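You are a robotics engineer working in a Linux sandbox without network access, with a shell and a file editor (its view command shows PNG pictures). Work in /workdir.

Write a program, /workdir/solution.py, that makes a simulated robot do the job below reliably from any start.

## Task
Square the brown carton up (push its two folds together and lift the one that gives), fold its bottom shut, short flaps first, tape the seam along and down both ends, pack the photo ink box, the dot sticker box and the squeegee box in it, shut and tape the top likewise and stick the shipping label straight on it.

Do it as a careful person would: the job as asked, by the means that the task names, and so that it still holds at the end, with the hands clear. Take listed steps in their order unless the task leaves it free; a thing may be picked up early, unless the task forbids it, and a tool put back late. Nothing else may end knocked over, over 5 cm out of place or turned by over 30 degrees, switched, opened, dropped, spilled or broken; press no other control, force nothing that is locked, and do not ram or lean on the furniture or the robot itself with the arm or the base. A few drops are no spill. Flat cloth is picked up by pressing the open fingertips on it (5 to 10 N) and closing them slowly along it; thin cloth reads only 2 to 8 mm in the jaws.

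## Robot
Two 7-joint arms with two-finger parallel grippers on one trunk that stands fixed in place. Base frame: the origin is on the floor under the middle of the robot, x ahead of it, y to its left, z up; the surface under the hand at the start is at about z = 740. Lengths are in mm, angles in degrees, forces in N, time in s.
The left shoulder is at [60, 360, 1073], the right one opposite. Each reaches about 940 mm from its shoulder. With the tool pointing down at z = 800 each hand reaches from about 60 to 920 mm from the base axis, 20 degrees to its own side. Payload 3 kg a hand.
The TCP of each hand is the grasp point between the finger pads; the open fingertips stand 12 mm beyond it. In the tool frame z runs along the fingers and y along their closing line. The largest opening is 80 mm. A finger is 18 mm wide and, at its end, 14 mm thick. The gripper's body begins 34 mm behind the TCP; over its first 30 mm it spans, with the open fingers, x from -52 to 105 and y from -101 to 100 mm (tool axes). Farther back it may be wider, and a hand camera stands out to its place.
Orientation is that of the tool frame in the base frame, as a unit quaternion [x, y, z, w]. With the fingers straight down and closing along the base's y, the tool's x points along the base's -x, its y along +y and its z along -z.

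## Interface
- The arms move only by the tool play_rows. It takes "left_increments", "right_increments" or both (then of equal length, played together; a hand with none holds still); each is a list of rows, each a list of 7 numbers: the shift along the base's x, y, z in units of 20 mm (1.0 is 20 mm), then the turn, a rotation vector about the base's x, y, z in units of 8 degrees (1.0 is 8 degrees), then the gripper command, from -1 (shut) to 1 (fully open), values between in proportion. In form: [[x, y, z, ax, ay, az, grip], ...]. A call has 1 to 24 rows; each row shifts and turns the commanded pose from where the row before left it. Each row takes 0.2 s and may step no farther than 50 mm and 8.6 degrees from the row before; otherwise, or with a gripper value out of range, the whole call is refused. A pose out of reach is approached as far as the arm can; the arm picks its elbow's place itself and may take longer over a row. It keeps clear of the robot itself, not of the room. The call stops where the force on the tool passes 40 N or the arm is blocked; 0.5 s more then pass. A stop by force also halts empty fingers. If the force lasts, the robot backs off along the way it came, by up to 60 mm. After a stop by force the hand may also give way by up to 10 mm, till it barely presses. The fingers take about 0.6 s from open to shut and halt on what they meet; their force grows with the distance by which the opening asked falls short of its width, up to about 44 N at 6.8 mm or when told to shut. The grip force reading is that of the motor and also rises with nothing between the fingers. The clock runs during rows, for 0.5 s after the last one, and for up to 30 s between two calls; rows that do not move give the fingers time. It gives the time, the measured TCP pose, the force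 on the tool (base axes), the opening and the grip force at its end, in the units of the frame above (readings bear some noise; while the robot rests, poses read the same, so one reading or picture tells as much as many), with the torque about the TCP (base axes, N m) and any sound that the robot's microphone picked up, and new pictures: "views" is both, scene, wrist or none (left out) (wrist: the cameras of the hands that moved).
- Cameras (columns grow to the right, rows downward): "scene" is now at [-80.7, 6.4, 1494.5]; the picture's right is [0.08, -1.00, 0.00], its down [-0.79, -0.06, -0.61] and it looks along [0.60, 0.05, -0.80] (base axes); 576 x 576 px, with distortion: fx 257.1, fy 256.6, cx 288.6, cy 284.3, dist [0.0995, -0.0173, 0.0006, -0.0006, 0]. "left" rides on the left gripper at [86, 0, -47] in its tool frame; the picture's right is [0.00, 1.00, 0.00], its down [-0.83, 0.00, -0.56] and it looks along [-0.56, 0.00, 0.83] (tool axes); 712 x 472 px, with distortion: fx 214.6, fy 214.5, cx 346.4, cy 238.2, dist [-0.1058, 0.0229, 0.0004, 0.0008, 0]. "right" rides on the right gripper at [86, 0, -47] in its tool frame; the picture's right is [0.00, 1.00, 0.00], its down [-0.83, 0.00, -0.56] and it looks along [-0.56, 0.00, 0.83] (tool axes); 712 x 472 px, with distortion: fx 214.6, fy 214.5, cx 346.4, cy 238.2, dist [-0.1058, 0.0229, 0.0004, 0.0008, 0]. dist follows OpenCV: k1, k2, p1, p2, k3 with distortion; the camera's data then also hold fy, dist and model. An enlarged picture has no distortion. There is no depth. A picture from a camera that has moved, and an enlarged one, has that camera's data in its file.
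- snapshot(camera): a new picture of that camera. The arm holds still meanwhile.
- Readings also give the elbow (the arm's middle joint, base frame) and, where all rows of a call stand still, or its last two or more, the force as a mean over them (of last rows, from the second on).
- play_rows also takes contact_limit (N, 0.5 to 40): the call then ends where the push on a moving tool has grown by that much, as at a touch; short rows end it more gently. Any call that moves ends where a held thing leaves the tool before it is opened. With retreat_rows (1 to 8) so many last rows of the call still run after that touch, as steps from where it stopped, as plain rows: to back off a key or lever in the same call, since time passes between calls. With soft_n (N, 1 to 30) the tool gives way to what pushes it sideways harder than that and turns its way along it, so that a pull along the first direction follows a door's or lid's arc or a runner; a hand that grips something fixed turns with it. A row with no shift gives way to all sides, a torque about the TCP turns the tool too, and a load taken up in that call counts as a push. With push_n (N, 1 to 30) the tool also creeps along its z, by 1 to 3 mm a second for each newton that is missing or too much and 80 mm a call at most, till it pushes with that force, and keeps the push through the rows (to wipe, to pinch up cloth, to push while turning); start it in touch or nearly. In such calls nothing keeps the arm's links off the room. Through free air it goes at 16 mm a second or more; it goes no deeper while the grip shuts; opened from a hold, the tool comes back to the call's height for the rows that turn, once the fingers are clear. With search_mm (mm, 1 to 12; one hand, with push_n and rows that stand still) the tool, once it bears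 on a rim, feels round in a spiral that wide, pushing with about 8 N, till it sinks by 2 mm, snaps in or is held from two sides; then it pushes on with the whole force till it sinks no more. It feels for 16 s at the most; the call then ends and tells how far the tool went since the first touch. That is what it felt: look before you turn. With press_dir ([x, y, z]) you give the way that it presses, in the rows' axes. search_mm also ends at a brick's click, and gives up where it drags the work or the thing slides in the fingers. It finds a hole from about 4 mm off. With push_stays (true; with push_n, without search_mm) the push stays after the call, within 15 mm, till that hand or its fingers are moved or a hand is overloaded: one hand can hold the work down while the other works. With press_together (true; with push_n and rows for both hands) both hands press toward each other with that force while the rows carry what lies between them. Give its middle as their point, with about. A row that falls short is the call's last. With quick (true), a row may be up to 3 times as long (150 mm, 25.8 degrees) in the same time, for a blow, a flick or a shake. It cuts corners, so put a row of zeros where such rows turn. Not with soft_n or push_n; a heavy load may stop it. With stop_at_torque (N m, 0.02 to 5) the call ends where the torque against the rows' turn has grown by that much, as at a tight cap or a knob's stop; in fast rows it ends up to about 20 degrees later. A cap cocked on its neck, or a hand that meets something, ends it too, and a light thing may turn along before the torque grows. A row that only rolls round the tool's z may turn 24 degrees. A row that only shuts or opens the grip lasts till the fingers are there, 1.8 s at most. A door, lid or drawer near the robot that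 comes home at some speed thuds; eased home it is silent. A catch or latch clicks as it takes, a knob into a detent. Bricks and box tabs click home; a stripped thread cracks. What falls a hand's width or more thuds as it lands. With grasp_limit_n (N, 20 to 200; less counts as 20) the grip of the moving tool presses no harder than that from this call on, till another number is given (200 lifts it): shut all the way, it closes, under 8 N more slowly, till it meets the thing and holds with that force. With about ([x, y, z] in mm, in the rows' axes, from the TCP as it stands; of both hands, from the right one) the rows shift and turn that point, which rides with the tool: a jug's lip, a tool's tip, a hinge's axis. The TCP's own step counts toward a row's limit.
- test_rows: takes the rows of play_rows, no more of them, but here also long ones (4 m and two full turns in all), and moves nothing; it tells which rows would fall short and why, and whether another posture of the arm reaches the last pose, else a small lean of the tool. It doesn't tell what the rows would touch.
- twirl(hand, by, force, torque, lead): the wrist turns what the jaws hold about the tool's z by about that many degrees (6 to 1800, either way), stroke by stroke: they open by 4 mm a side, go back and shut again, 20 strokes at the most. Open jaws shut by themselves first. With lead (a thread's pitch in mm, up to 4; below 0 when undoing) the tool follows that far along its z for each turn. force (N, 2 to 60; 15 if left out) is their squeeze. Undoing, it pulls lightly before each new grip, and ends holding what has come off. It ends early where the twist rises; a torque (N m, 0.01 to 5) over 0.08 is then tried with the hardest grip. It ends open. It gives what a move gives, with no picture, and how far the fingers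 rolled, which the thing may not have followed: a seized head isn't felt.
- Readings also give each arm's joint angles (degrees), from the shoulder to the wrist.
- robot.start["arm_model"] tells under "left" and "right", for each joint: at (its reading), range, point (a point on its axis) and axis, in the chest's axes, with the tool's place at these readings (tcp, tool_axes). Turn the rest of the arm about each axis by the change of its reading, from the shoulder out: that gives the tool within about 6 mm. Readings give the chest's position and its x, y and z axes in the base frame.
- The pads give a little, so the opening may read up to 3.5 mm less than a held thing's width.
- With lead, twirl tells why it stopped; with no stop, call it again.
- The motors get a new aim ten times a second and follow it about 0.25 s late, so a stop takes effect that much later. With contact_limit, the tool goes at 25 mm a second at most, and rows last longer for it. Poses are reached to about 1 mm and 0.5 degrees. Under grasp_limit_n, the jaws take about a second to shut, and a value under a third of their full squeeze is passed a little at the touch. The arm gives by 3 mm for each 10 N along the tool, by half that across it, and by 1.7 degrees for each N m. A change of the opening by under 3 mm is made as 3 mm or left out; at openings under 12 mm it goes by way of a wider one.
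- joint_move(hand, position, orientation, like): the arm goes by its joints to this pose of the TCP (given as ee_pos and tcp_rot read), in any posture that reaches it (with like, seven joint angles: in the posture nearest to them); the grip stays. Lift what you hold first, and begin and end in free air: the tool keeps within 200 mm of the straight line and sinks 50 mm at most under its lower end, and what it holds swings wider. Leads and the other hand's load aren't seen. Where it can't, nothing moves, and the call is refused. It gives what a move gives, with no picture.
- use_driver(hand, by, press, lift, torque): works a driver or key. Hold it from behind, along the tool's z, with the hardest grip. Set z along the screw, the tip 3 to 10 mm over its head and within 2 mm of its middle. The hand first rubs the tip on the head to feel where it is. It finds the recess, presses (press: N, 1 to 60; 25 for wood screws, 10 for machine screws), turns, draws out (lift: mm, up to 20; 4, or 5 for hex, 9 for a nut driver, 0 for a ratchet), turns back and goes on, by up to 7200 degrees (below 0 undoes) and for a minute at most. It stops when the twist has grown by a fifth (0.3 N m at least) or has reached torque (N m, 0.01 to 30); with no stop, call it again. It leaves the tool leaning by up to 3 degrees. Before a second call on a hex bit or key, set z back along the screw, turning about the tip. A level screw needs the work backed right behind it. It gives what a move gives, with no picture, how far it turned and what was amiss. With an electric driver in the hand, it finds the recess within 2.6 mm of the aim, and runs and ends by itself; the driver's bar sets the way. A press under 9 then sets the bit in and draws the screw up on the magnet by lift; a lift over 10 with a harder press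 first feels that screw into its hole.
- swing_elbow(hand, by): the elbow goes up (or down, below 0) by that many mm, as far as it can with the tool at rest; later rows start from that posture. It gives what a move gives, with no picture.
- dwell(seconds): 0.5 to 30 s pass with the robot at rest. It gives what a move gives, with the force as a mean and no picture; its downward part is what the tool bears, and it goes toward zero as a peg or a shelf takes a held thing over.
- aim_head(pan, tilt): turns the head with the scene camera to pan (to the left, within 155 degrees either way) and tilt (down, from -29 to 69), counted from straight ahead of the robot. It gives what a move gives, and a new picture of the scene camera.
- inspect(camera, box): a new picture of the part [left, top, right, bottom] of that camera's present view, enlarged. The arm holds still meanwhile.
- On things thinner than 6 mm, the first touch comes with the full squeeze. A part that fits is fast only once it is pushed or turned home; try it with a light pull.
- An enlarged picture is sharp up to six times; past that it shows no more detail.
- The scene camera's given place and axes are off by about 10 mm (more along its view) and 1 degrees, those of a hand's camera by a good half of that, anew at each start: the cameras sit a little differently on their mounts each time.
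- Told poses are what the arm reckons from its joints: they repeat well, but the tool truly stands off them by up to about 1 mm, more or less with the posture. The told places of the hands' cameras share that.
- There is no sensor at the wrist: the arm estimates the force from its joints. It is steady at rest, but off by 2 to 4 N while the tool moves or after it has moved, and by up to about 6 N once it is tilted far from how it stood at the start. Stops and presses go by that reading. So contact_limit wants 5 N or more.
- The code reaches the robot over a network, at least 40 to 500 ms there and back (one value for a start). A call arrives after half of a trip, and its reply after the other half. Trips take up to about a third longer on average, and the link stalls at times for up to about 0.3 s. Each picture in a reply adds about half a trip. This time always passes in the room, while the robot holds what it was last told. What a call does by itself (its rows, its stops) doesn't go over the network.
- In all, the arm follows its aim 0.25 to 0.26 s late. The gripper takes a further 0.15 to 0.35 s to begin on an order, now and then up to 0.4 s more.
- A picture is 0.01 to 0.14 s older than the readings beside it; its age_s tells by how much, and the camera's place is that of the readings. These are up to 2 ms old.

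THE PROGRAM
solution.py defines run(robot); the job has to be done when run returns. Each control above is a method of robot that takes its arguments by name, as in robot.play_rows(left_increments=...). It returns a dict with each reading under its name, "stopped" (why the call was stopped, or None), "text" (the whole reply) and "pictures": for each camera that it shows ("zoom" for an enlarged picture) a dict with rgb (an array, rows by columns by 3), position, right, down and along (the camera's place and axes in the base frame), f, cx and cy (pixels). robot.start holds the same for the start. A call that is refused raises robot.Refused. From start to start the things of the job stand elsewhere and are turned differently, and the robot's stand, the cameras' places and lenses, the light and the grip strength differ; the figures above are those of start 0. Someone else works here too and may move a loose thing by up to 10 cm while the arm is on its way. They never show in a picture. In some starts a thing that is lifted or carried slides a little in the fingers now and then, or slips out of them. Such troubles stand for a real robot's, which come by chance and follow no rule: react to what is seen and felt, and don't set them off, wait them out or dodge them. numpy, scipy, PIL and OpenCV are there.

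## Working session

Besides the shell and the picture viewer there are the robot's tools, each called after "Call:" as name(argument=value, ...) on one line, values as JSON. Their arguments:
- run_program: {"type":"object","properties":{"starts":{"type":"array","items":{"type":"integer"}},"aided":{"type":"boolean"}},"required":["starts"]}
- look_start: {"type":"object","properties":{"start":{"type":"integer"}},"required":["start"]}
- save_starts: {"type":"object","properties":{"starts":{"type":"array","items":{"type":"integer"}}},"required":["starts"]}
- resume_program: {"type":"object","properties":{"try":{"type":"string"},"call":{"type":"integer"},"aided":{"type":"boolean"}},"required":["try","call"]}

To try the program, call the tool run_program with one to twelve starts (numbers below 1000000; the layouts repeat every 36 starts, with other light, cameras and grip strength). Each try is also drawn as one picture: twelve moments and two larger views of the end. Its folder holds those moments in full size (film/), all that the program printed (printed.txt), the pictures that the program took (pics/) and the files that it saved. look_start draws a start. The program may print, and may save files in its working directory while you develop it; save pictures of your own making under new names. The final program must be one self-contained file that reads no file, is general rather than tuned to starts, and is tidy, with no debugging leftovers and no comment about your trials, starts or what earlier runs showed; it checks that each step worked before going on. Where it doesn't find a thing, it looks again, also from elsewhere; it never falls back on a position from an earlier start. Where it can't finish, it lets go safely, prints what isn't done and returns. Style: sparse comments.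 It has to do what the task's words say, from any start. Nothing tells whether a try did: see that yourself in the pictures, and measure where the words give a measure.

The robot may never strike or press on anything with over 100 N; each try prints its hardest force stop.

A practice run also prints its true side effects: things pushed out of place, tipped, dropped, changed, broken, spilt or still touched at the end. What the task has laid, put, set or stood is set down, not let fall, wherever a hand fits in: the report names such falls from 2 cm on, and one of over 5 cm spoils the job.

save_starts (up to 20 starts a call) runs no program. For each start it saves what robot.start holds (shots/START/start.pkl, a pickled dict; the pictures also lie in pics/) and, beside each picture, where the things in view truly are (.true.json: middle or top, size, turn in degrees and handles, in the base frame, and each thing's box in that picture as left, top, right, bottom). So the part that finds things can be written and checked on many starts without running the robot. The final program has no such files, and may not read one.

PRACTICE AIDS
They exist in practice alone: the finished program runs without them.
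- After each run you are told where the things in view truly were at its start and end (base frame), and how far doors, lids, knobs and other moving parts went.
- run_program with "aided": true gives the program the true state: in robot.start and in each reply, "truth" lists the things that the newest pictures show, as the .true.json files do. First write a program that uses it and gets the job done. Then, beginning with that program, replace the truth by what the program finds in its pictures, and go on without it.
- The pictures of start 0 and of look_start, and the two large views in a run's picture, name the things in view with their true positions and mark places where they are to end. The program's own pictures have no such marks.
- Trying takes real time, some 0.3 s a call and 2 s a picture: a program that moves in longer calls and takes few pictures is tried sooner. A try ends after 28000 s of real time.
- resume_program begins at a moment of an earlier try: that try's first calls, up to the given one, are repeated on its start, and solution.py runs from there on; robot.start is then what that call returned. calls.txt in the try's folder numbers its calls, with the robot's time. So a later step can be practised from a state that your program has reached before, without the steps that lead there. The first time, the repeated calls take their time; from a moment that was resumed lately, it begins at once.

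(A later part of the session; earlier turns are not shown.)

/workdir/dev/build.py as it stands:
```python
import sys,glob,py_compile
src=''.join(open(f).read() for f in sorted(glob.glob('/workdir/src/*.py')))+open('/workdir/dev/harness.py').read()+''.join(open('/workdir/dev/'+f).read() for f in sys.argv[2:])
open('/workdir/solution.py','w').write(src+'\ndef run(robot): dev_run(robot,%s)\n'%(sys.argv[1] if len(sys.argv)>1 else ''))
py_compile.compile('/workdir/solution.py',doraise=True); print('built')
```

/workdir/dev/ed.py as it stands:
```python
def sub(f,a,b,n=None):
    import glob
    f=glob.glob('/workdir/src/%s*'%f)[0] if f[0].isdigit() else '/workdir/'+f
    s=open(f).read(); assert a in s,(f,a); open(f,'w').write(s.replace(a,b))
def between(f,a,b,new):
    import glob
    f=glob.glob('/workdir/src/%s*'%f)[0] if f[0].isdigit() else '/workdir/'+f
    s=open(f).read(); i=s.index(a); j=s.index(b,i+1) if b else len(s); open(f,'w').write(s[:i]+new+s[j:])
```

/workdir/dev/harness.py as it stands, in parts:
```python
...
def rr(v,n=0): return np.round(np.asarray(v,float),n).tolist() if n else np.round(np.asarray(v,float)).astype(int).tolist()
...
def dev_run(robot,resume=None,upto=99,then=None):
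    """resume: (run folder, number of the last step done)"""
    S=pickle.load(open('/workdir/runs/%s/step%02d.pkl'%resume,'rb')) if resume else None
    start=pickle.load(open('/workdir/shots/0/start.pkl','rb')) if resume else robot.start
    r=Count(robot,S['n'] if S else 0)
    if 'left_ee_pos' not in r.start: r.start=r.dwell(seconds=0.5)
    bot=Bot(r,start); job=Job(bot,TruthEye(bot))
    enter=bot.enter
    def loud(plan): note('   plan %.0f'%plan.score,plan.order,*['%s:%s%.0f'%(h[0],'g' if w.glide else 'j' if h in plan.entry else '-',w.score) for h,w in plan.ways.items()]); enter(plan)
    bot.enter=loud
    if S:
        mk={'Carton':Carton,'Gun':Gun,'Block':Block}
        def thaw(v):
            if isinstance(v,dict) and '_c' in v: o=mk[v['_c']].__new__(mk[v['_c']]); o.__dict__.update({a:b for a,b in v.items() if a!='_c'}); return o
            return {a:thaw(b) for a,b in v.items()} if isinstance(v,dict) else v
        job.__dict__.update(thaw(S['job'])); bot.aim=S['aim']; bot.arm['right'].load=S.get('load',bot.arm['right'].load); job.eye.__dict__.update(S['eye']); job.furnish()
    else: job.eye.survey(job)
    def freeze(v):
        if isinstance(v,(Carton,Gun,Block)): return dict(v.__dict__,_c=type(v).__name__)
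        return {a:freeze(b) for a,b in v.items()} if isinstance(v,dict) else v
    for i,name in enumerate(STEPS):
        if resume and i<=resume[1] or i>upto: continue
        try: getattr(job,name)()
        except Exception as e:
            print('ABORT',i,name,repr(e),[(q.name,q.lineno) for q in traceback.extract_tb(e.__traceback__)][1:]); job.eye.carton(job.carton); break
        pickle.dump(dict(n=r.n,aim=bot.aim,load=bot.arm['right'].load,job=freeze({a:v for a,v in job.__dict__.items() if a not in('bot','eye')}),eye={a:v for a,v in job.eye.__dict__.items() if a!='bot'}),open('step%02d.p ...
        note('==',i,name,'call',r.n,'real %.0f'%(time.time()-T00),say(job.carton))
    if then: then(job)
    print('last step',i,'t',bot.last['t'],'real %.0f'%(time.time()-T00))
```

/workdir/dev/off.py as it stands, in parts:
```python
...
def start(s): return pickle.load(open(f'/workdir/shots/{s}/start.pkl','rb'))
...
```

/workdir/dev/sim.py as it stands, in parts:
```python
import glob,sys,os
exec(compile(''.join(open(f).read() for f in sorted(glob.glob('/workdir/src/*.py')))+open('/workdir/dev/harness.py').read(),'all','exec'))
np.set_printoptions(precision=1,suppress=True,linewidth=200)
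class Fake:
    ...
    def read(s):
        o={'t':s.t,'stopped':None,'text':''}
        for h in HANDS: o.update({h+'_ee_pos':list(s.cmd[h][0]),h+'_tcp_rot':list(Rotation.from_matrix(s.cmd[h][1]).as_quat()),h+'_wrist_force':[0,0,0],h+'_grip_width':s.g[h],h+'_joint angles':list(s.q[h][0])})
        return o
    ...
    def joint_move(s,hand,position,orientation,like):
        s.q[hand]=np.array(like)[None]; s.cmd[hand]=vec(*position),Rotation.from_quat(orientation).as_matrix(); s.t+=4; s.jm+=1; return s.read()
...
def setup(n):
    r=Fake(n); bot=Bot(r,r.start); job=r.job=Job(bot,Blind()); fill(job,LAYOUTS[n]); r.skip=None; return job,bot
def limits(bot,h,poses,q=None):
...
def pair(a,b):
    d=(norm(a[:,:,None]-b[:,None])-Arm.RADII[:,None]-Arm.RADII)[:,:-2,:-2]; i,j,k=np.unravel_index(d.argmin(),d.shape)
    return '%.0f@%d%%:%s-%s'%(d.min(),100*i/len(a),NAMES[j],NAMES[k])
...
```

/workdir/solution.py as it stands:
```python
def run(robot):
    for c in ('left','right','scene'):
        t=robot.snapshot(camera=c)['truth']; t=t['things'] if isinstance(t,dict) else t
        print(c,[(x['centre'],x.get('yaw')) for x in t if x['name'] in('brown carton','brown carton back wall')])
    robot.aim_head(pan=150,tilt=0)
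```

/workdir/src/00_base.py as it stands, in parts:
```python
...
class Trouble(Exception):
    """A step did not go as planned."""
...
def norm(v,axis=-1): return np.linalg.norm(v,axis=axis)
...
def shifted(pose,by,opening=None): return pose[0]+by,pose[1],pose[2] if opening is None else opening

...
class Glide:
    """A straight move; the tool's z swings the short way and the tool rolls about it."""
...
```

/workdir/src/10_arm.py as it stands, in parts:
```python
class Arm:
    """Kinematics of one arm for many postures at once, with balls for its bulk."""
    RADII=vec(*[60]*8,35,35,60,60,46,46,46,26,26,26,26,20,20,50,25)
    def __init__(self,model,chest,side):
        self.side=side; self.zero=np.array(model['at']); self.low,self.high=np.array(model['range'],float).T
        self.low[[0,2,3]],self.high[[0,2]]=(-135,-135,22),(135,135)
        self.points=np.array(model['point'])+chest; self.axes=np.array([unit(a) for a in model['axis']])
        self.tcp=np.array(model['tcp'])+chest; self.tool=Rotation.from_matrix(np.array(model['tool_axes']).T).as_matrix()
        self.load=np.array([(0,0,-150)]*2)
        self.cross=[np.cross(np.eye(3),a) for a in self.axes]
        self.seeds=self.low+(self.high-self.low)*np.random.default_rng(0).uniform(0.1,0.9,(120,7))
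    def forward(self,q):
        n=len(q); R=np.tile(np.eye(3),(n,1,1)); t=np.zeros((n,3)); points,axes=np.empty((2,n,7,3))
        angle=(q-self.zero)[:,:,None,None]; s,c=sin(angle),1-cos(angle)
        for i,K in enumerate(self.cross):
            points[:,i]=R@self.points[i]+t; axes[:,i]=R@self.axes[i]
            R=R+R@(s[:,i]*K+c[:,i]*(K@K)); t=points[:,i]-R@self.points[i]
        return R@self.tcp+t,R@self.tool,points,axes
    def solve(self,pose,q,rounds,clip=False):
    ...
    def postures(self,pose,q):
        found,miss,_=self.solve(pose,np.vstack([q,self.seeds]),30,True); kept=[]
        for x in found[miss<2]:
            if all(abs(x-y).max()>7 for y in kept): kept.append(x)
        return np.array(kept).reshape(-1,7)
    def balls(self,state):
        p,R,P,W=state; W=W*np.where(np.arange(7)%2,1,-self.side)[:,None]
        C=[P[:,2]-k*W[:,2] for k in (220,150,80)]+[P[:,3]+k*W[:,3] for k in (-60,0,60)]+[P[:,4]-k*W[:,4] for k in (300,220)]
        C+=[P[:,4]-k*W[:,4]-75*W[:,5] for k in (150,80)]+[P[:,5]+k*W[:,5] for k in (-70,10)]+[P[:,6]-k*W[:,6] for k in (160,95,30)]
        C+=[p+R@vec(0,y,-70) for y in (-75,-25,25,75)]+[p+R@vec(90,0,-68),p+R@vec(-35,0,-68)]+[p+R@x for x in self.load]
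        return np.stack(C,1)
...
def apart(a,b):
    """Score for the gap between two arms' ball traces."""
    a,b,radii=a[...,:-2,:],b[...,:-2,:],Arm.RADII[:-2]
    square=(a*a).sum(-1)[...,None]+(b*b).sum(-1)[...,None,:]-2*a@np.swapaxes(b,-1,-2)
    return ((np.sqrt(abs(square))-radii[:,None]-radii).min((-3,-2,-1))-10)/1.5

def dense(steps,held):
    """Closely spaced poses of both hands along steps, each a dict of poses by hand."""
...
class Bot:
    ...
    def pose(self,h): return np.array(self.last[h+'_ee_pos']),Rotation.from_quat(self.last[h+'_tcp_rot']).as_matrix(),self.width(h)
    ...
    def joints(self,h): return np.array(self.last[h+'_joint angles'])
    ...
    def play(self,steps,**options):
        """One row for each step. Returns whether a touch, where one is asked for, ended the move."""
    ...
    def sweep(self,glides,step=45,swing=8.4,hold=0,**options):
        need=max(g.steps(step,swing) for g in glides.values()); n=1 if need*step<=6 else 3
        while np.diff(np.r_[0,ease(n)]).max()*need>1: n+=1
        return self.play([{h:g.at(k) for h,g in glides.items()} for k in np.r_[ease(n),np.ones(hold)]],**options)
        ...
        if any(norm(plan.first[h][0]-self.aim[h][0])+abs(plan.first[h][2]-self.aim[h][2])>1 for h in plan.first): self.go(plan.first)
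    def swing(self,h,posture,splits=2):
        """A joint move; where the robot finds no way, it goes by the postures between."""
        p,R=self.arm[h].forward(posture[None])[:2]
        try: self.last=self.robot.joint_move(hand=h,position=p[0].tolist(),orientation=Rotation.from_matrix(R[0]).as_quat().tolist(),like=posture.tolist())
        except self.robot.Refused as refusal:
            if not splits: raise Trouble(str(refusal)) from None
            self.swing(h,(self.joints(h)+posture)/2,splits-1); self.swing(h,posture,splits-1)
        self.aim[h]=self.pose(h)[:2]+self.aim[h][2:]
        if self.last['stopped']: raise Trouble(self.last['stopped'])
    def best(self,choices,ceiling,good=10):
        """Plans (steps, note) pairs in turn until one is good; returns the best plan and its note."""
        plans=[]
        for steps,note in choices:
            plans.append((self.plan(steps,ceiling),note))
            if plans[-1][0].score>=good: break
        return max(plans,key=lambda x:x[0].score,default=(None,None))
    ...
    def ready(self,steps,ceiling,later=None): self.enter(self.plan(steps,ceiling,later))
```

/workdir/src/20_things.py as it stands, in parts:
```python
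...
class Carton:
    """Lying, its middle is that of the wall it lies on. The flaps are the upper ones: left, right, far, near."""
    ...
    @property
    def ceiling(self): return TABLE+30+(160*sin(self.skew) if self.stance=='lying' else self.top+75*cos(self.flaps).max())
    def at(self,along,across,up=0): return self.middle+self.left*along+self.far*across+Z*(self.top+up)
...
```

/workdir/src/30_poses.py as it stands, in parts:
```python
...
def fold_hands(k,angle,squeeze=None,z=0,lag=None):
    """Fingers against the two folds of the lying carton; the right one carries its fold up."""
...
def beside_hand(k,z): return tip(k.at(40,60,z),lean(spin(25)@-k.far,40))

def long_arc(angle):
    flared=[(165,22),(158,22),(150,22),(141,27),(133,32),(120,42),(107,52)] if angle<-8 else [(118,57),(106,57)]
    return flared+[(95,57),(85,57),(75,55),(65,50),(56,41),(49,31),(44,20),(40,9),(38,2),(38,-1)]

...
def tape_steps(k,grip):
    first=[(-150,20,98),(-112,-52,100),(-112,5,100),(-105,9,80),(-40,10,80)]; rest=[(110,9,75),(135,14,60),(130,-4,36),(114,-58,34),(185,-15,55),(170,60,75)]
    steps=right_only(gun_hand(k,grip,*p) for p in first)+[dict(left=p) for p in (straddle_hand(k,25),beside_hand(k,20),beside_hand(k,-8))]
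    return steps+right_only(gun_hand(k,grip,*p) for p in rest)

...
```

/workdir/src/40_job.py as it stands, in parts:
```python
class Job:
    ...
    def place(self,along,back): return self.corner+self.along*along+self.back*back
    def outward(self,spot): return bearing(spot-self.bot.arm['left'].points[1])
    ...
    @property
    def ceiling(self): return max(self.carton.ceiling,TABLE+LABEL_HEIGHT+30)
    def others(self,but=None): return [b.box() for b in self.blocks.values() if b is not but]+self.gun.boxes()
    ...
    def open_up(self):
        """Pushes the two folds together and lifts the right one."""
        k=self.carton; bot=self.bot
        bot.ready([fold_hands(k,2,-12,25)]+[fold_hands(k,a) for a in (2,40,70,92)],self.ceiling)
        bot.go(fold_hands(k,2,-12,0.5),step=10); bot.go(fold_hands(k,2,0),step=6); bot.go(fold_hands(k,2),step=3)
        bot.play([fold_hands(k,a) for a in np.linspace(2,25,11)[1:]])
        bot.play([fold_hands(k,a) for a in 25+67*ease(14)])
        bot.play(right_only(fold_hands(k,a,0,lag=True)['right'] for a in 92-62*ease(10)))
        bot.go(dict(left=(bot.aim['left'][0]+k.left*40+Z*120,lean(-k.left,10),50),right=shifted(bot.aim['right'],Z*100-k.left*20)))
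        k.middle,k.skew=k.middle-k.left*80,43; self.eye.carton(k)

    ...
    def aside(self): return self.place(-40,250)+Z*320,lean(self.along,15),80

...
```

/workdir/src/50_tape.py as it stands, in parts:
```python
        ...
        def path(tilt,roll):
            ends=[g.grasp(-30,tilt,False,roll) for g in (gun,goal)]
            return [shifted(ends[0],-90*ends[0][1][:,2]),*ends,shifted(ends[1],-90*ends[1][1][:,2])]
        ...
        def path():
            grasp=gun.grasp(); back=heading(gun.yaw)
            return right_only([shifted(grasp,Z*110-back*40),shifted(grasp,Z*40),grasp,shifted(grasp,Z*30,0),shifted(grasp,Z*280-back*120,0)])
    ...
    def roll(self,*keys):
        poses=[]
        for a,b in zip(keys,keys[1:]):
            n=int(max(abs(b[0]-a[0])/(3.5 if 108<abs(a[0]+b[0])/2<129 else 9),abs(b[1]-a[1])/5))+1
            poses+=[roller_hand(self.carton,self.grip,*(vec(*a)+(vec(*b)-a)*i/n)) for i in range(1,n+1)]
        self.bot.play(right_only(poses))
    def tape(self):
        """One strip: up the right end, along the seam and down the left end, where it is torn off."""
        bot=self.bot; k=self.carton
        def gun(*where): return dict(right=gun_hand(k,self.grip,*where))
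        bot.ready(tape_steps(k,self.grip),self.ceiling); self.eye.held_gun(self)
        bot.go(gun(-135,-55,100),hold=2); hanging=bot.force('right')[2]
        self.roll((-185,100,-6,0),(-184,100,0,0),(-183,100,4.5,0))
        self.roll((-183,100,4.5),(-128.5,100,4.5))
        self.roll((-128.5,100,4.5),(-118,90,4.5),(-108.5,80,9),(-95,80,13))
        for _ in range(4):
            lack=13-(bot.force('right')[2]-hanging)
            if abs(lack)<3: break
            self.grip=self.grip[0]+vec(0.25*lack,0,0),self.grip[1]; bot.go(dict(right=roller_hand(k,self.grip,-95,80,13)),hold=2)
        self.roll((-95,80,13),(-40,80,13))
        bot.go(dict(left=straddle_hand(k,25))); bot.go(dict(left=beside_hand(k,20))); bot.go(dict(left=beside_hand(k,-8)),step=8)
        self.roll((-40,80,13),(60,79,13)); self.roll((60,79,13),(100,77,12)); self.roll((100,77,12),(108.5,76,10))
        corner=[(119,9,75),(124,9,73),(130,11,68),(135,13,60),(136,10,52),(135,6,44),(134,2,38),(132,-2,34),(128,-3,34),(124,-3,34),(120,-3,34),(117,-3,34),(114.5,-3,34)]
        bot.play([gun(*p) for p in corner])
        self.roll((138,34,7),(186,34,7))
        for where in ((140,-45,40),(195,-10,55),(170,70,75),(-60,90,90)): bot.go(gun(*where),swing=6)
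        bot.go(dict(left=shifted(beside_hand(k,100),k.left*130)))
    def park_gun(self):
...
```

View /workdir/pics/m.png

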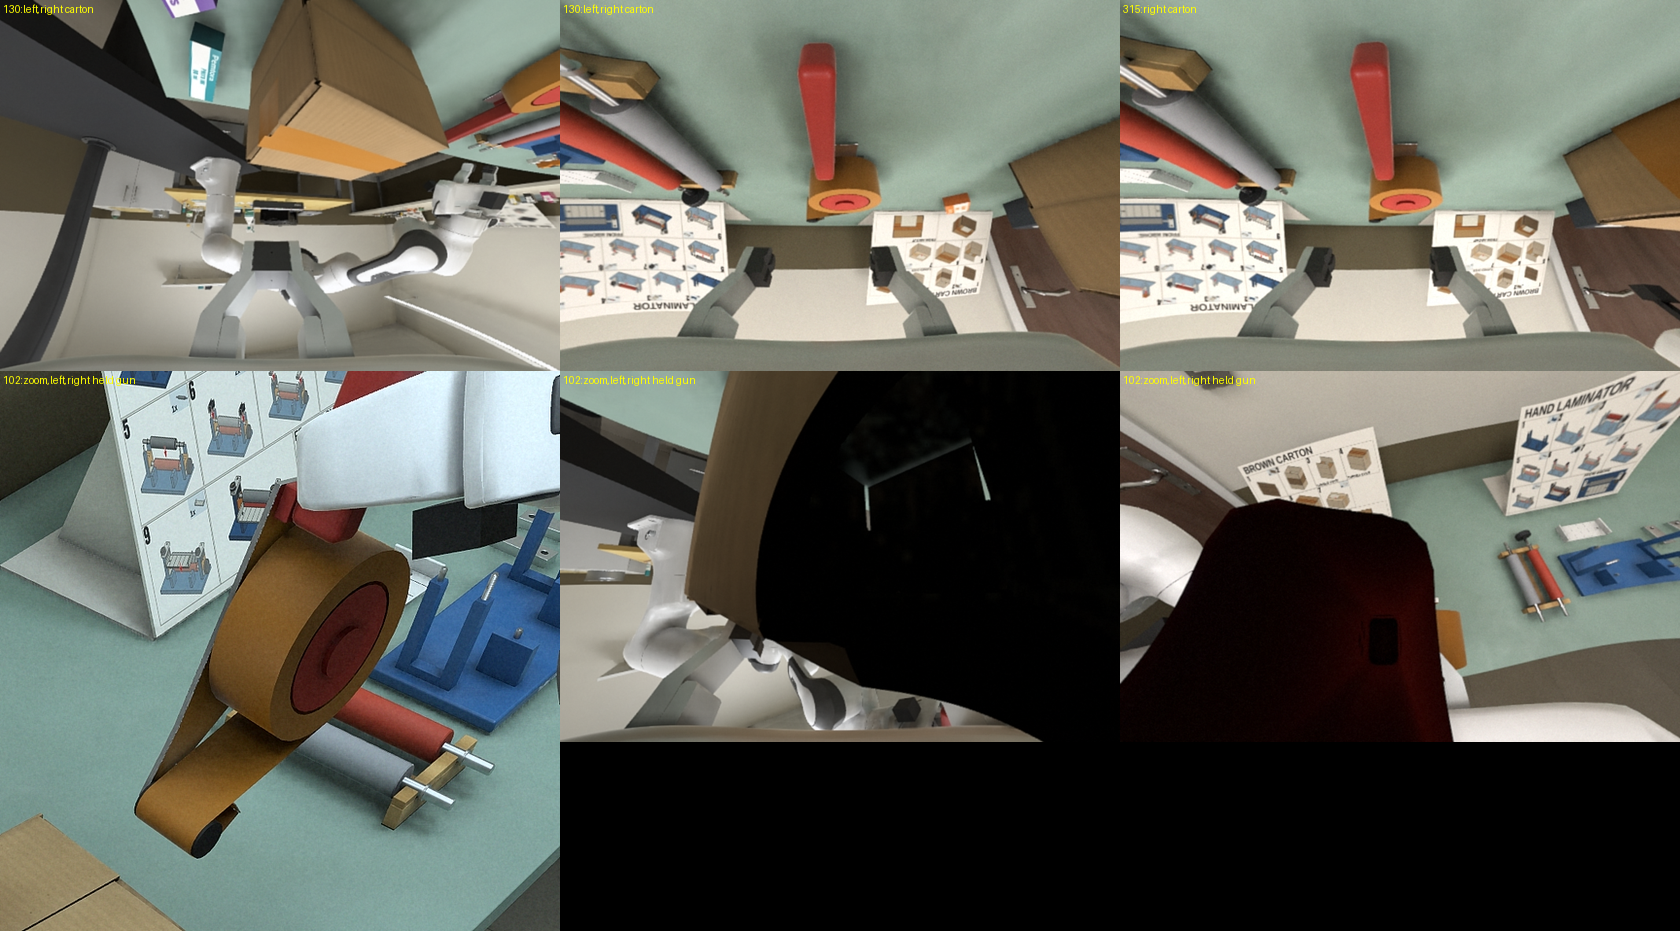

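```bash
cd /workdir
python3 - <<'E'
import sys; sys.path.insert(0,'/workdir/dev')
from ed import *
sub('10',"26,26,26,26,20,20,50,25)","26,26,26,26,20,20,26,26,50,25)")
sub('10',"p+R@vec(-35,0,-68)]+[p+R@x for x in self.load]","p+R@vec(-35,0,-68),p+R@vec(0,28,-12),p+R@vec(0,-28,-12)]+[p+R@x for x in self.load]")
sub('10',"a[...,:-2,:],b[...,:-2,:],Arm.RADII[:-2]","a[...,:-4,:],b[...,:-4,:],Arm.RADII[:-4]")
sub('10',"35+dip)","40+dip)")
sub('20',"TABLE+30+(160","TABLE+50+(160")
sub('40',"TABLE+LABEL_HEIGHT+30","TABLE+LABEL_HEIGHT+50")
sub('dev/sim.py',"[:,:-2,:-2]","[:,:-4,:-4]")
between('10','    def swing(','    def best(','''    def swing(self,h,posture,splits=2):
        """A joint move, in parts where the tool would stray far from the straight line or the robot finds no way."""
        q=self.joints(h); p,R=self.arm[h].forward(np.array([q,(q+posture)/2,posture]))[:2]
        whole=not splits or norm(p[1]-(p[0]+p[2])/2)<140
        if whole:
            try: self.last=self.robot.joint_move(hand=h,position=p[2].tolist(),orientation=Rotation.from_matrix(R[2]).as_quat().tolist(),like=posture.tolist())
            except self.robot.Refused as refusal:
                if not splits: raise Trouble(str(refusal)) from None
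                whole=False
        if not whole: self.swing(h,(q+posture)/2,splits-1); self.swing(h,posture,splits-1)
        self.aim[h]=self.pose(h)[:2]+self.aim[h][2:]
        if self.last['stopped']: raise Trouble(self.last['stopped'])
''')
sub('40','''bot.go(fold_hands(k,2,0),step=6); bot.go(fold_hands(k,2),step=3)
        bot.play([fold_hands(k,a) for a in np.linspace(2,25,11)[1:]])
''','''bot.go(fold_hands(k,2,0),step=6); bot.go(fold_hands(k,2,5),step=3)
        bot.play([fold_hands(k,a,s) for a,s in zip((3,4,5,6,6,6,6,6,6,6),(5,5,6,6,7,8,9,10,10,10))]+[fold_hands(k,a) for a in (7,8,9,10.5,12,14,16,18,20,22.5,25)])
''')
sub('30',"[(118,57),(106,57)]","[(130,57),(118,57),(106,57)]")
sub('50',"        bot.go(dict(left=shifted(beside_hand(k,100),k.left*130)))","        bot.go(dict(left=beside_hand(k,25))); bot.go(dict(left=shifted(beside_hand(k,100),k.left*130)))")
sub('50','''        self.roll((-185,100,-6,0),(-184,100,0,0),(-183,100,4.5,0))
        self.roll((-183,100,4.5),(-128.5,100,4.5))
        self.roll((-128.5,100,4.5),(-118,90,4.5),(-108.5,80,9),(-95,80,13))
''','''        self.roll((-181,100,-6,0),(-180,100,0,0),(-179.5,100,3,0),(-179,100,6,0))
        self.roll((-179,100,6),(-128.5,100,6))
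        self.roll((-128.5,100,6),(-118,90,6),(-108.5,80,12),(-100,80,15))
''')
sub('50',"lack=13-","lack=15-"); sub('50',"-95,80,13)","-100,80,15)"); sub('50',"self.roll((-95,80,13),(-40,80,13))","self.roll((-100,80,15),(-40,80,15))") if False else None
s=open('/workdir/src/50_tape.py').read()
s=s.replace("(-100,80,15),(-40,80,13))","(-100,80,15),(-40,80,15))").replace("self.roll((-40,80,13),(60,79,13)); self.roll((60,79,13),(100,77,12)); self.roll((100,77,12),(108.5,76,10))","self.roll((-40,80,15),(60,79,15),(100,77,14),(108.5,76,11))").replace("(186,34,7)","(180,34,7)")
open('/workdir/src/50_tape.py','w').write(s)
E
sed -n '/def tape/,/def park/p' src/50_tape.py; export OMP_NUM_THREADS=1 OPENBLAS_NUM_THREADS=1; time python3 dev/sim.py all 99
```

```text
    def tape(self):
        """One strip: up the right end, along the seam and down the left end, where it is torn off."""
        bot=self.bot; k=self.carton
        def gun(*where): return dict(right=gun_hand(k,self.grip,*where))
        bot.ready(tape_steps(k,self.grip),self.ceiling); self.eye.held_gun(self)
        bot.go(gun(-135,-55,100),hold=2); hanging=bot.force('right')[2]
        self.roll((-181,100,-6,0),(-180,100,0,0),(-179.5,100,3,0),(-179,100,6,0))
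        self.roll((-179,100,6),(-128.5,100,6))
        self.roll((-128.5,100,6),(-118,90,6),(-108.5,80,12),(-100,80,15))
        for _ in range(4):
            lack=15-(bot.force('right')[2]-hanging)
            if abs(lack)<3: break
            self.grip=self.grip[0]+vec(0.25*lack,0,0),self.grip[1]; bot.go(dict(right=roller_hand(k,self.grip,-100,80,15)),hold=2)
        self.roll((-100,80,15),(-40,80,15))
        bot.go(dict(left=straddle_hand(k,25))); bot.go(dict(left=beside_hand(k,20))); bot.go(dict(left=beside_hand(k,-8)),step=8)
        self.roll((-40,80,15),(60,79,15),(100,77,14),(108.5,76,11))
        corner=[(119,9,75),(124,9,73),(130,11,68),(135,13,60),(136,10,52),(135,6,44),(134,2,38),(132,-2,34),(128,-3,34),(124,-3,34),(120,-3,34),(117,-3,34),(114.5,-3,34)]
        bot.play([gun(*p) for p in corner])
        self.roll((138,34,7),(180,34,7))
        for where in ((140,-45,40),(195,-10,55),(170,70,75),(-60,90,90)): bot.go(gun(*where),swing=6)
        bot.go(dict(left=beside_hand(k,25))); bot.go(dict(left=shifted(beside_hand(k,100),k.left*130)))
    def park_gun(self):
0 [205, -23] dr345,130,-51 open_up[11 m11 g80 e0 ltable-1 j0] stand[10 m10 g99 e7 rtable8 j1] st375,150,-51 sq340,165,-57 flip[-6(-6,10) m-6 g99 e0 ldot41 j1] fl410,120,-53 flare[20 2(30,20) m-2 g14 e1 ldot57 j2] sl340,165,-57
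1 [205, -165] dr360,114,-51 open_up[20 m32 g80 e0 ltable-1 j0] st375,150,-51 sq325,165,-64 fl410,120,-59 flare[20 2(30,30) m17 g14 e0 lpho61 j1] sl325,165,-64 tape[-3(30,-3) m5 g16 e0 ltable87 j2]
2 [205, -165] dr345,130,-51 open_up[20 m29 g80 e0 ltable-1 j0] st375,150,-51 sq325,165,-64 fl410,120,-59 flare[20 2(30,30) m17 g14 e0 ldot50 j1] sl325,165,-64 tape[-2(30,-2) m-3 g16 e0 lfee78 j2]
3 [240, 83] dr360,115,-51 open_up[9 m9 g80 e0 ltable-1 j0] st375,150,-51 sq340,165,-48 tape[-23(30,-23) m-86 g38 e9 99 j2] fl395,120,-45 flare[19 2(21,30) m12 g14 e3 lpho54 j0] pack_all[14 re:pho 19 14 14 14 re:dot 20 14 14 14 re:squ 19 -12(-12,30) re:squ 2(2,30) -10(-10,30) re:squ 2(2,30) -10(-10,30) re:squ 2(2,30) m-27 g62 e66 lfee17 j13] fold_short[1(1,30) m1 g42 e0 gun62 j0] sl340,165,-48
4 [240, -59] dr345,130,-51 open_up[18 m18 g80 e0 ltable-1 j0] st375,150,-51 sq340,165,-57 tape[4 m-17 g40 e1 99 j3] fl409,120,-53 flare[20 2(30,30) m13 g14 e0 lpho56 j1] sl340,165,-57
5 [205, -94] dr345,130,-51 open_up[19 m19 g80 e0 ltable-1 j0] st375,150,-51 sq340,165,-61 fl410,120,-56 flare[20 2(30,30) m18 g14 e0 gun70 j1] pack_all[20 18 20 12 20 re:squ FAIL( m20 g36 e0 rfee33 j6] sl340,165,-61
6 [311, 12] dr345,130,-51 open_up[20 m11 g80 e0 ltable-1 j0] st345,120,-51 sq340,135,-52 fl379,90,-56 flare[18 2(30,29) m11 g14 e18 gun57 j0] pack_all[20 16 20 20 20 re:squ FAIL( m22 g34 e0 rfee12 j1] sl309,149,-50
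7 [205, -23] dr345,130,-51 open_up[15 m27 g80 e4 ltable-1 j1] stand[0(9,0) m0 g99 e0 rtable8 j3] st375,150,-51 sq340,165,-57 fl410,120,-53 flare[17 2(30,20) m16 g14 e0 lpho50 j0] sl340,165,-57
8 [205, -94] dr359,129,-57 open_up[20 m22 g80 e0 ltable-1 j0] st375,150,-57 sq340,165,-61 fl409,120,-56 flare[20 2(30,30) m18 g14 e0 lpho45 j1] sl340,165,-61 tape[-2(30,-2) m-3 g34 e0 lfee77 j2]
9 [346, -23] dr330,114,-51 open_up[20 m-15 g80 e16 ltable-1 j0] stand[20 m-15 g99 e17 rtable8 j1] st330,90,-51 sq310,120,-53 take_gun[-74(30,-74) 20 m-14 g99 e75 rtable-6 j0] tape[-15(30,-15) m-11 g39 e0 99 j3] fl319,90,-56 flare[20 2(30,30) m-32 g14 e42 lpho36 j0] pack_all[20 re:pho 17 20 20 20 re:dot FAIL( m16 g74 e0 ldot15 j3] sl310,120,-53 return_gun[-50(30,-50) m-44 g99 e8 rtable-6 j0] label[17 m-50 g21 e0 ldot-1 j1]
10 [240, 12] dr359,129,-57 open_up[16 m16 g80 e0 ltable-1 j0] stand[8 m11 g99 e13 rtable8 j1] st375,150,-57 sq340,165,-53 fl409,120,-49 flare[20 2(29,30) m14 g14 e1 lpho36 j1] sl340,165,-53
11 [240, -129] dr360,114,-51 open_up[20 m30 g80 e0 ltable-1 j0] st375,150,-51 sq325,165,-60 tape[-3(30,-3) m5 g46 e0 99 j1] fl395,120,-56 flare[20 2(30,30) m17 g14 e0 ldot40 j1] sl325,165,-60
12 [276, -94] dr360,130,-57 open_up[20 m30 g80 e0 ltable-1 j0] st374,149,-57 sq340,165,-57 tape[-6(24,-6) m-6 g30 e0 99 j3] fl395,120,-61 flare[20 2(30,30) m14 g9 e0 lpho41 j1] sl325,165,-57 fold_long[20 m21 g46 e0 lfee4 j0]
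13 [205, -94] dr360,115,-51 open_up[20 m22 g80 e0 ltable-1 j0] st375,150,-51 sq340,165,-61 fold_long[5 m15 g46 e8 99 j1] fl410,120,-56 flare[20 2(30,30) m27 g14 e0 lpho48 j1] sl340,165,-61
14 [276, -23] dr360,130,-57 open_up[20 m23 g80 e0 ltable-1 j0] st374,149,-57 sq340,165,-53 tape[12 m1 g39 e1 99 j2] fl395,120,-57 flare[17 2(30,30) m15 g14 e7 lpho40 j0] pack_all[19 19 14 16 18 re:squ FAIL( m14 g34 e0 rdot31 j3] sl340,165,-53
15 [205, -23] dr360,130,-57 open_up[14 m14 g80 e0 ltable-1 j0] stand[2(10,2) m2 g97 e0 rtable8 j2] st375,150,-57 sq340,165,-57 fl410,120,-53 flare[20 2(29,20) m16 g14 e1 lpho36 j1] sl340,165,-57
16 [205, -23] dr360,115,-51 open_up[19 m22 g80 e12 ltable-1 j1] stand[12 m12 g99 e16 rtable8 j0] st375,150,-51 sq340,165,-57 fl410,120,-53 flare[17 2(30,20) m16 g14 e0 ldot41 j0] sl340,165,-57
17 [205, -23] dr345,130,-51 open_up[11 m11 g80 e0 ltable-1 j0] stand[9 m9 g99 e8 rtable8 j1] st375,150,-51 sq340,165,-57 fl410,120,-53 flare[17 2(30,20) m16 g14 e0 lpho49 j0] sl340,165,-57
18 [240, 12] dr345,130,-51 open_up[12 m12 g80 e0 ltable-1 j0] st375,150,-51 sq340,165,-53 fl409,120,-49 flare[17 2(29,30) m14 g14 e0 lpho38 j0] sl340,165,-53
19 [240, 12] dr345,130,-51 open_up[17 m32 g80 e7 ltable-1 j1] st375,150,-51 sq340,165,-53 fl409,120,-49 flare[17 2(29,30) m14 g14 e0 lpho47 j0] sl340,165,-53
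20 [311, -129] dr344,130,-51 open_up[20 m-2 g80 e9 ltable-1 j0] stand[20 m1 g99 e9 rtable8 j1] st345,120,-51 sq279,180,-56 take_gun[4 20 m3 g99 e0 rtable-6 j0] tape[-9(30,-9) m-6 g38 e0 99 j3] fl350,105,-62 flare[20 2(30,30) m20 g14 e0 ldot47 j1] sl280,165,-57 fold_long[14 m21 g46 e0 lfee4 j1] return_gun[8 m7 g99 e1 rtable-6 j0]
21 [276, -94] dr345,130,-51 open_up[20 m27 g80 e0 ltable-1 j0] st360,150,-51 sq340,165,-57 fl395,120,-61 flare[20 2(30,29) m17 g14 e0 ldot52 j1] sl325,165,-57
22 [205, -94] dr390,85,-45 open_up[20 m30 g80 e0 ltable-1 j0] st375,150,-45 sq340,165,-61 fl410,120,-56 flare[20 2(30,30) m25 g14 e0 lpho37 j1] pack_all[20 re:pho 20 16 13 12 16 16 14 16 m12 g52 e0 ldot3 j5] sl340,165,-61
23 [276, -94] dr345,130,-51 open_up[20 m27 g80 e0 ltable-1 j0] st360,150,-51 sq340,165,-57 fl395,120,-61 flare[20 2(30,30) m16 g14 e0 ldot40 j1] sl325,165,-57
24 [311, -59] dr344,130,-51 open_up[20 m5 g80 e0 ltable-1 j0] st345,120,-51 sq325,165,-53 fold_short[17 m2 g46 e0 99 j0] fl380,90,-59 flare[20 2(30,30) m15 g14 e1 lpho55 j1] sl324,150,-54
25 [276, -94] dr360,100,-45 open_up[20 m18 g80 e0 ltable-1 j0] st360,134,-45 sq340,165,-57 flip[2(2,19) m-1 g99 e0 ldot38 j1] fl395,120,-61 flare[20 2(28,28) m5 g14 e0 lpho44 j1] sl325,165,-57
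26 [240, -129] dr345,130,-51 open_up[20 m27 g80 e0 ltable-1 j0] st375,150,-51 sq325,165,-60 tape[-3(30,-3) m5 g44 e0 99 j0] fl395,120,-56 flare[20 2(30,30) m17 g14 e0 ldot52 j1] sl325,165,-60
27 [240, -59] dr360,100,-45 open_up[20 m21 g80 e0 ltable-1 j0] st375,150,-45 sq340,165,-57 flip[3 m4 g99 e0 lpho36 j1] fl409,120,-53 flare[20 2(30,28) m13 g14 e0 lpho36 j1] sl340,165,-57
28 [276, -94] dr345,130,-51 open_up[20 m27 g80 e0 ltable-1 j0] st360,150,-51 sq340,165,-57 fl395,120,-61 flare[20 2(30,29) m17 g14 e0 ldot51 j1] sl325,165,-57
29 [240, -59] dr359,130,-57 open_up[20 m22 g80 e0 ltable-1 j0] st375,150,-57 sq340,165,-57 tape[4 m-17 g33 e1 99 j3] fl409,120,-53 flare[20 2(30,30) m13 g14 e0 lpho43 j1] sl340,165,-57
30 [240, -129] dr390,130,-57 open_up[20 m22 g80 e0 ltable-1 j0] st390,150,-57 sq340,165,-60 tape[1(23,1) m4 g36 e0 99 j3] fl395,120,-56 flare[20 2(30,30) m15 g14 e0 lpho37 j1] pack_all[20 20 17 10 10 re:squ 18 17 20 m16 g25 e16 rfee9 j7] sl325,165,-60
31 [276, -94] dr345,130,-51 open_up[20 m26 g80 e0 ltable-1 j0] st360,150,-51 sq340,165,-57 fl395,120,-61 flare[20 2(30,30) m16 g14 e0 ldot55 j1] sl325,165,-57
32 [240, -129] dr360,100,-45 open_up[20 m31 g80 e0 ltable-1 j0] st375,150,-45 sq325,165,-60 fold_long[18 m23 g46 e7 99 j0] tape[-3(30,-3) m5 g39 e0 99 j1] fl395,120,-56 flare[20 2(30,30) m17 g14 e0 lpho36 j1] sl325,165,-60
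33 [240, -129] dr360,114,-51 open_up[20 m30 g80 e0 ltable-1 j0] st375,150,-51 sq325,165,-60 tape[-3(30,-3) m5 g35 e0 99 j0] fl395,120,-56 flare[20 2(30,30) m17 g14 e0 ldot40 j1] sl325,165,-60
34 [276, -94] dr345,130,-51 open_up[20 m26 g80 e0 ltable-1 j0] st360,150,-51 sq340,165,-57 fl395,120,-61 flare[20 2(30,29) m17 g14 e0 ldot52 j1] sl325,165,-57
35 [205, 47] dr345,130,-51 open_up[6 m6 g80 e0 ltable-1 j1] stand[-3(6,-3) m-3 g99 e1 rtable8 j1] st375,150,-51 sq340,165,-52 tape[8 m-8 g42 e4 99 j2] fl410,120,-49 flare[18 2(23,30) m13 g9 e1 gun63 j0] sl340,165,-52
real	9m7.930s
user	17m45.368s
sys	0m0.772s
```

```bash
cd /workdir; export OMP_NUM_THREADS=1 OPENBLAS_NUM_THREADS=1; cat > /tmp/a.py <<'E'
exec(open('/workdir/dev/sim.py').read().split("if __name__")[0])
from multiprocessing import Pool
def one(a):
    n,stance,uv=a; job,bot=setup(n); bot.arm['right'].load=(np.array([Gun.ROLL,Gun.ROLLER])-Gun.GRIP[0])@Gun.GRIP[1]; out=[]
    spot=job.place(*uv)
    for dy in (-24,-18,-12,-6,0):
        k=Carton(spot,job.outward(spot)+dy,stance,90)
        steps=[s for s in tape_steps(k,Gun.GRIP) if 'right' in s]
        path=dense(steps,bot.aim)['right']
        out.append('%d[%s]'%(k.yaw,limits(bot,'right',path)))
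    return '%d %s %s '%(n,stance[:3],rr(spot[:2]))+' '.join(out)
for o in Pool(2).map(one,[(n,s,uv) for n,uv in ((1,(325,165)),(0,(340,165)),(3,(340,165)),(12,(340,165)),(20,(280,180)),(9,(310,120))) for s in ('inverted','upright')]): print(o)
job,bot=setup(0); print(bot.arm['right'].low,bot.arm['right'].high)
E
python3 /tmp/a.py
```

```text
1 inv [551, -278] -76[] -70[q4:22@46% q2:23@0%] -64[q4:21@53% q2:25@0%] -58[q2:9@10% q4:15@76% q1:23@73%] -52[q4:10@73% q7:13@0% q2:17@10%]
1 upr [551, -278] -76[q4:20@43% q3:23@53% q6:23@0%] -70[q3:14@96% q4:18@50% q2:23@10%] -64[q2:9@10% q4:14@53% q3:19@96%] -58[q2:1@10% q4:10@60% elz:18@10%] -52[q1:2@73% q4:6@63% q2:11@10%]
0 inv [562, -147] -69[q1:24@66%] -63[q3:15@96% q2:18@10%] -57[q1:22@66%] -51[q1:22@73%] -45[q1:14@73% q2:18@10% q4:22@76%]
0 upr [562, -147] -69[] -63[q3:24@96%] -57[q1:12@83% q6:13@0% q3:18@0%] -51[q6:4@0% q3:17@73%] -45[q2:18@10% q4:20@60% q3:21@96%]
3 inv [597, -41] -60[] -54[q6:7@0% q5:20@0%] -48[q2:-1@10% elz:19@10% q3:24@96%] -42[q3:23@96%] -36[q7:16@0% q3:20@66% q2:22@10%]
3 upr [597, -41] -60[] -54[q6:16@0%] -48[q2:8@10% q5:21@73%] -42[] -36[q2:1@10% q5:9@73% elz:19@10%]
12 inv [633, -218] -69[q1:23@86%] -63[] -57[q7:24@0%] -51[q2:16@10% q3:17@96% q7:17@0%] -45[q7:10@0% q2:10@10% q3:18@96%]
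12 upr [633, -218] -69[] -63[q2:16@10%] -57[q2:-0@10% q5:13@73% elz:17@10%] -51[q2:0@10% q5:8@73% elz:18@10%] -45[q1:-1@73% q5:6@73% q2:6@10%]
20 inv [636, -200] -68[q2:23@10% q3:24@96%] -62[q3:20@96% q2:25@0%] -56[q6:21@96% q3:21@56% q2:22@10%] -50[q2:16@10% q7:18@0% q3:18@96%] -44[q7:10@0% q2:11@10% q3:19@96%]
20 upr [636, -200] -68[] -62[q2:17@10%] -56[q2:-1@10% q5:13@73% elz:17@10%] -50[q2:-0@10% q5:8@73% elz:18@10%] -44[q7:4@0% q5:11@73% q2:13@10%]
9 inv [650, -158] -65[] -59[q3:25@96%] -53[q2:-1@10% elz:20@10% q5:23@73%] -47[q2:-1@10% q5:18@73% elz:20@10%] -41[q7:8@0% q2:14@10% q5:21@73%]
9 upr [650, -158] -65[] -59[q2:17@10% q5:25@73%] -53[q2:-1@10% q5:12@73% elz:17@10%] -47[q2:-0@10% q5:8@73% elz:18@10%] -41[q2:1@10% q5:2@73% q7:9@0%]
[-135.  -99. -135.   22. -164.  -33. -209.] [135.  99. 135. 174. 164. 179. 119.]
```

```bash
cd /workdir; cat > dev/x_lim.py <<'E'
def experiment(job):
    bot=job.bot; arm=bot.arm['right']; r=bot.robot; rec=[]
    print(r.start['arm_model']['right']['range'])
    bot.ready([dict(left=job.aside())],job.ceiling)
    k=Carton(job.place(330,165),-55,'upright',90)
    path=dense([s for s in tape_steps(k,Gun.GRIP) if 'right' in s],bot.aim)['right']
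    Q=arm.postures(path[0],bot.joints('right')); lo,hi=np.array(r.start['arm_model']['right']['range'],float).T
    q=Q; worst=np.full((len(Q),7),99.); ez=np.full(len(Q),2000.)
    for p in path:
        q,e,st=arm.solve(p,q,2); worst=np.minimum(worst,np.minimum(q-lo,hi-q)); ez=np.minimum(ez,st[2][:,3,2])
    done=set()
    for i in np.argsort(worst.min(1)):
        j=worst[i].argmin()
        if not -45<worst[i].min()<-6 or j in done or ez[i]<930: continue
        done.add(j); print('joint',j+1,rr(worst[i]),rr(Q[i]))
        try:
            bot.swing('right',Q[i]); bot.go(dict(right=path[0])); q=bot.joints('right')[None]
            for a in range(0,len(path),5):
                q0=bot.joints('right'); t0=bot.last['t']
                bot.sweep({'right':Glide(bot.aim['right'],path[a])})
                rec.append((q0,path[a],bot.joints('right')))
                for p in path[max(0,a-4):a+1]: q=arm.solve(p,q,2)[0]
                print('  ',a,rr(bot.joints('right')),rr(q[0]),'err %.1f dt %.1f'%(norm(bot.pose('right')[0]-path[a][0]),bot.last['t']-t0))
        except Trouble as t: print('  trouble',t)
        try: bot.go(dict(right=shifted(bot.aim['right'],Z*60)))
        except Trouble as t: print('  trouble',t)
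    pickle.dump(rec,open('rec.pkl','wb')); r.aim_head(pan=150,tilt=0)
E
python3 dev/build.py "upto=-1,then=experiment" x_lim.py; sed -i 's/    if then: then(job)/    if then: then(job)/' dev/harness.py
```

```text
built
```

Call:
run_program(starts=[1], aided=true)

```text
start 1: the program ran to its end; ended at 70 s after 35 calls; force stops 1, the hardest at 40 N; side effects: none; picture: runs/063_start1/film.png
truly, at the start (base frame, mm): brown carton middle [562.0, -244.0, 742.0], turned -45.0 degrees; photo ink box middle [346.0, -192.0, 761.0], turned -134.0 degrees; brown carton inside top [531.0, -275.0, 818.0], turned -45.0 degrees; dot sticker box middle [436.0, -50.0, 759.0], turned -100.0 degrees; squeegee box middle [716.0, -85.0, 752.0], turned 94.0 degrees; shipping label middle [548.0, 11.0, 815.0], turned -45.0 degrees; label feeder middle [566.0, 29.0, 777.0], turned -45.0 degrees; brown carton back bottom flap middle [605.0, -413.0, 751.0], turned to 0.0 degrees (shut 90.0, open 0.0); brown carton front bottom flap middle [499.0, -307.0, 742.0], turned to 0.0 degrees (shut 90.0, open 0.0); brown carton left bottom flap middle [481.0, -283.0, 748.0], turned to 0.0 degrees (shut 90.0, open 0.0); brown carton left top flap middle [601.0, -163.0, 748.0], turned to 0.0 degrees (shut 90.0, open 0.0); brown carton back wall middle [668.0, -350.0, 751.0], turned to 178.0 degrees (shut 90.0, open 0.0); brown carton front top flap middle [625.0, -181.0, 742.0], turned to 0.0 degrees (shut 90.0, open 0.0); light switch rocker middle [872.0, 165.0, 1193.0], turned to 7.0 degrees (shut -7.0, open 7.0); brown carton left wall middle [541.0, -223.0, 748.0], turned to 2.0 degrees (shut 90.0, open 0.0); carton leaflet middle [915.0, -40.0, 873.0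], turned -45.0 degrees
truly, at the end (base frame, mm): brown carton middle [562.0, -244.0, 742.0], turned -45.0 degrees; photo ink box middle [346.0, -192.0, 761.0], turned -134.0 degrees; brown carton inside top [531.0, -275.0, 818.0], turned -45.0 degrees; dot sticker box middle [436.0, -50.0, 759.0], turned -100.0 degrees; squeegee box middle [716.0, -85.0, 752.0], turned 94.0 degrees; shipping label middle [548.0, 11.0, 815.0], turned -45.0 degrees; label feeder middle [566.0, 29.0, 777.0], turned -45.0 degrees; brown carton left wall middle [541.0, -223.0, 748.0], turned to 2.0 degrees (shut 90.0, open 0.0); brown carton left top flap middle [601.0, -163.0, 748.0], turned to 0.0 degrees (shut 90.0, open 0.0); brown carton left bottom flap middle [481.0, -283.0, 748.0], turned to 0.0 degrees (shut 90.0, open 0.0); brown carton front top flap middle [625.0, -181.0, 742.0], turned to 0.0 degrees (shut 90.0, open 0.0); brown carton front bottom flap middle [499.0, -307.0, 742.0], turned to 0.0 degrees (shut 90.0, open 0.0)
truly, parts that move: brown carton back bottom flap turns from 90 (shut) to 0 (open) degrees: 0 at the start, 0 to 0 on the way, 0 at the end; brown carton front bottom flap turns from 90 (shut) to 0 (open) degrees: 0 at the start, 0 to 0 on the way, 0 at the end; brown carton left bottom flap turns from 90 (shut) to 0 (open) degrees: 0 at the start, 0 to 0 on the way, 0 at the end; brown carton left top flap turns from 90 (shut) to 0 (open) degrees: 0 at the start, 0 to 0 on the way, 0 at the end; brown carton back wall turns from 90 (shut) to 0 (open) degrees: 178 at the start, 178 to 178 on the way, 178 at the end; brown carton front top flap turns from 90 (shut) to 0 (open) degrees: 0 at the start, 0 to 0 on the way, 0 at the end; light switch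 rocker turns from -7 (shut) to 7 (open) degrees: 7 at the start, 7 to 7 on the way, 7 at the end; brown carton left wall turns from 90 (shut) to 0 (open) degrees: 2 at the start, 2 to 2 on the way, 2 at the end
[[-164.0, 164.0], [-99.0, 99.0], [-164.0, 164.0], [6.0, 174.0], [-164.0, 164.0], [-33.0, 179.0], [-209.0, 119.0]]
joint 5 [99, 27, 64, 23, -42, 32, 48] [-18, 6, 1, 124, 84, 47, 71]
   0 [-18, 6, 1, 123, 83, 47, 71] [-18, 6, 1, 124, 84, 47, 71] err 0.4 dt 1.0
   5 [-17, 4, 2, 128, 87, 46, 69] [-17, 4, 2, 128, 87, 46, 70] err 0.9 dt 1.4
   10 [-7, -14, 12, 145, 113, 25, 42] [-7, -14, 12, 145, 114, 25, 43] err 0.6 dt 1.9
   15 [-4, -26, 33, 151, 149, 12, 25] [-3, -25, 33, 151, 150, 12, 24] err 0.7 dt 2.0
   20 [-23, -93, 106, 153, 134, 15, 95] [-30, -66, 89, 145, 200, 3, -3] err 6.2 dt 4.1
   25 [-22, -85, 96, 155, 130, 22, 100] [-24, -48, 77, 147, 192, 5, 2] err 0.4 dt 1.6
joint 7 [66, 46, 30, 8, 99, -26, -33] [-95, 45, 88, 130, 25, 13, 103]
   0 [-95, 44, 88, 130, 31, 13, 99] [-95, 43, 88, 129, 30, 14, 99] err 0.6 dt 1.0
   5 [-96, 45, 90, 134, 32, 10, 98] [-96, 45, 90, 134, 32, 10, 99] err 0.7 dt 1.5
   10 [-96, 46, 107, 156, 33, -23, 94] [-97, 46, 107, 156, 33, -22, 94] err 0.7 dt 1.8
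  trouble row 4 (row 4: joint 6, 7 at its end (1 is at the shoulder); short by 40.0 mm and 1.0 degrees)
joint 6 [65, 42, 65, 6, 99, -31, -20] [84, -51, -92, 131, 8, 12, 116]
   0 [84, -50, -92, 131, 12, 12, 113] [84, -50, -92, 131, 12, 12, 113] err 0.9 dt 1.0
   5 [84, -47, -90, 135, 26, 9, 104] [84, -51, -91, 136, 13, 8, 113] err 0.8 dt 1.4
   10 [83, -46, -73, 156, 31, -22, 96] [80, -41, -76, 157, 13, -21, 113] err 0.8 dt 1.8
  trouble row 4 (row 4: joint 6, 7 at its end (1 is at the shoulder); short by 40.0 mm and 1.0 degrees)
joint 2 [4, -6, 54, 11, 29, 49, 9] [58, 64, -96, 126, 122, 99, 81]
   0 [58, 58, -95, 126, 118, 95, 79] [58, 58, -95, 126, 118, 95, 79] err 0.9 dt 0.9
   5 [63, 58, -95, 131, 120, 95, 79] [63, 58, -95, 131, 119, 94, 79] err 1.3 dt 1.4
   10 [100, 71, -106, 152, 129, 79, 73] [100, 70, -106, 152, 128, 78, 73] err 1.3 dt 1.9
   15 [137, 80, -104, 162, 132, 54, 88] [137, 83, -103, 162, 132, 57, 90] err 1.7 dt 2.0
   20 [157, 93, -74, 153, 136, 15, 94] [159, 97, -72, 153, 129, 16, 101] err 6.6 dt 2.5
  trouble stopped in row 3 (left hand): the force on the tool passed its limit at 40 N (the readings are from after the stop); the commanded pose is now the measured one
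last step 19 t 66.7 real 66
```

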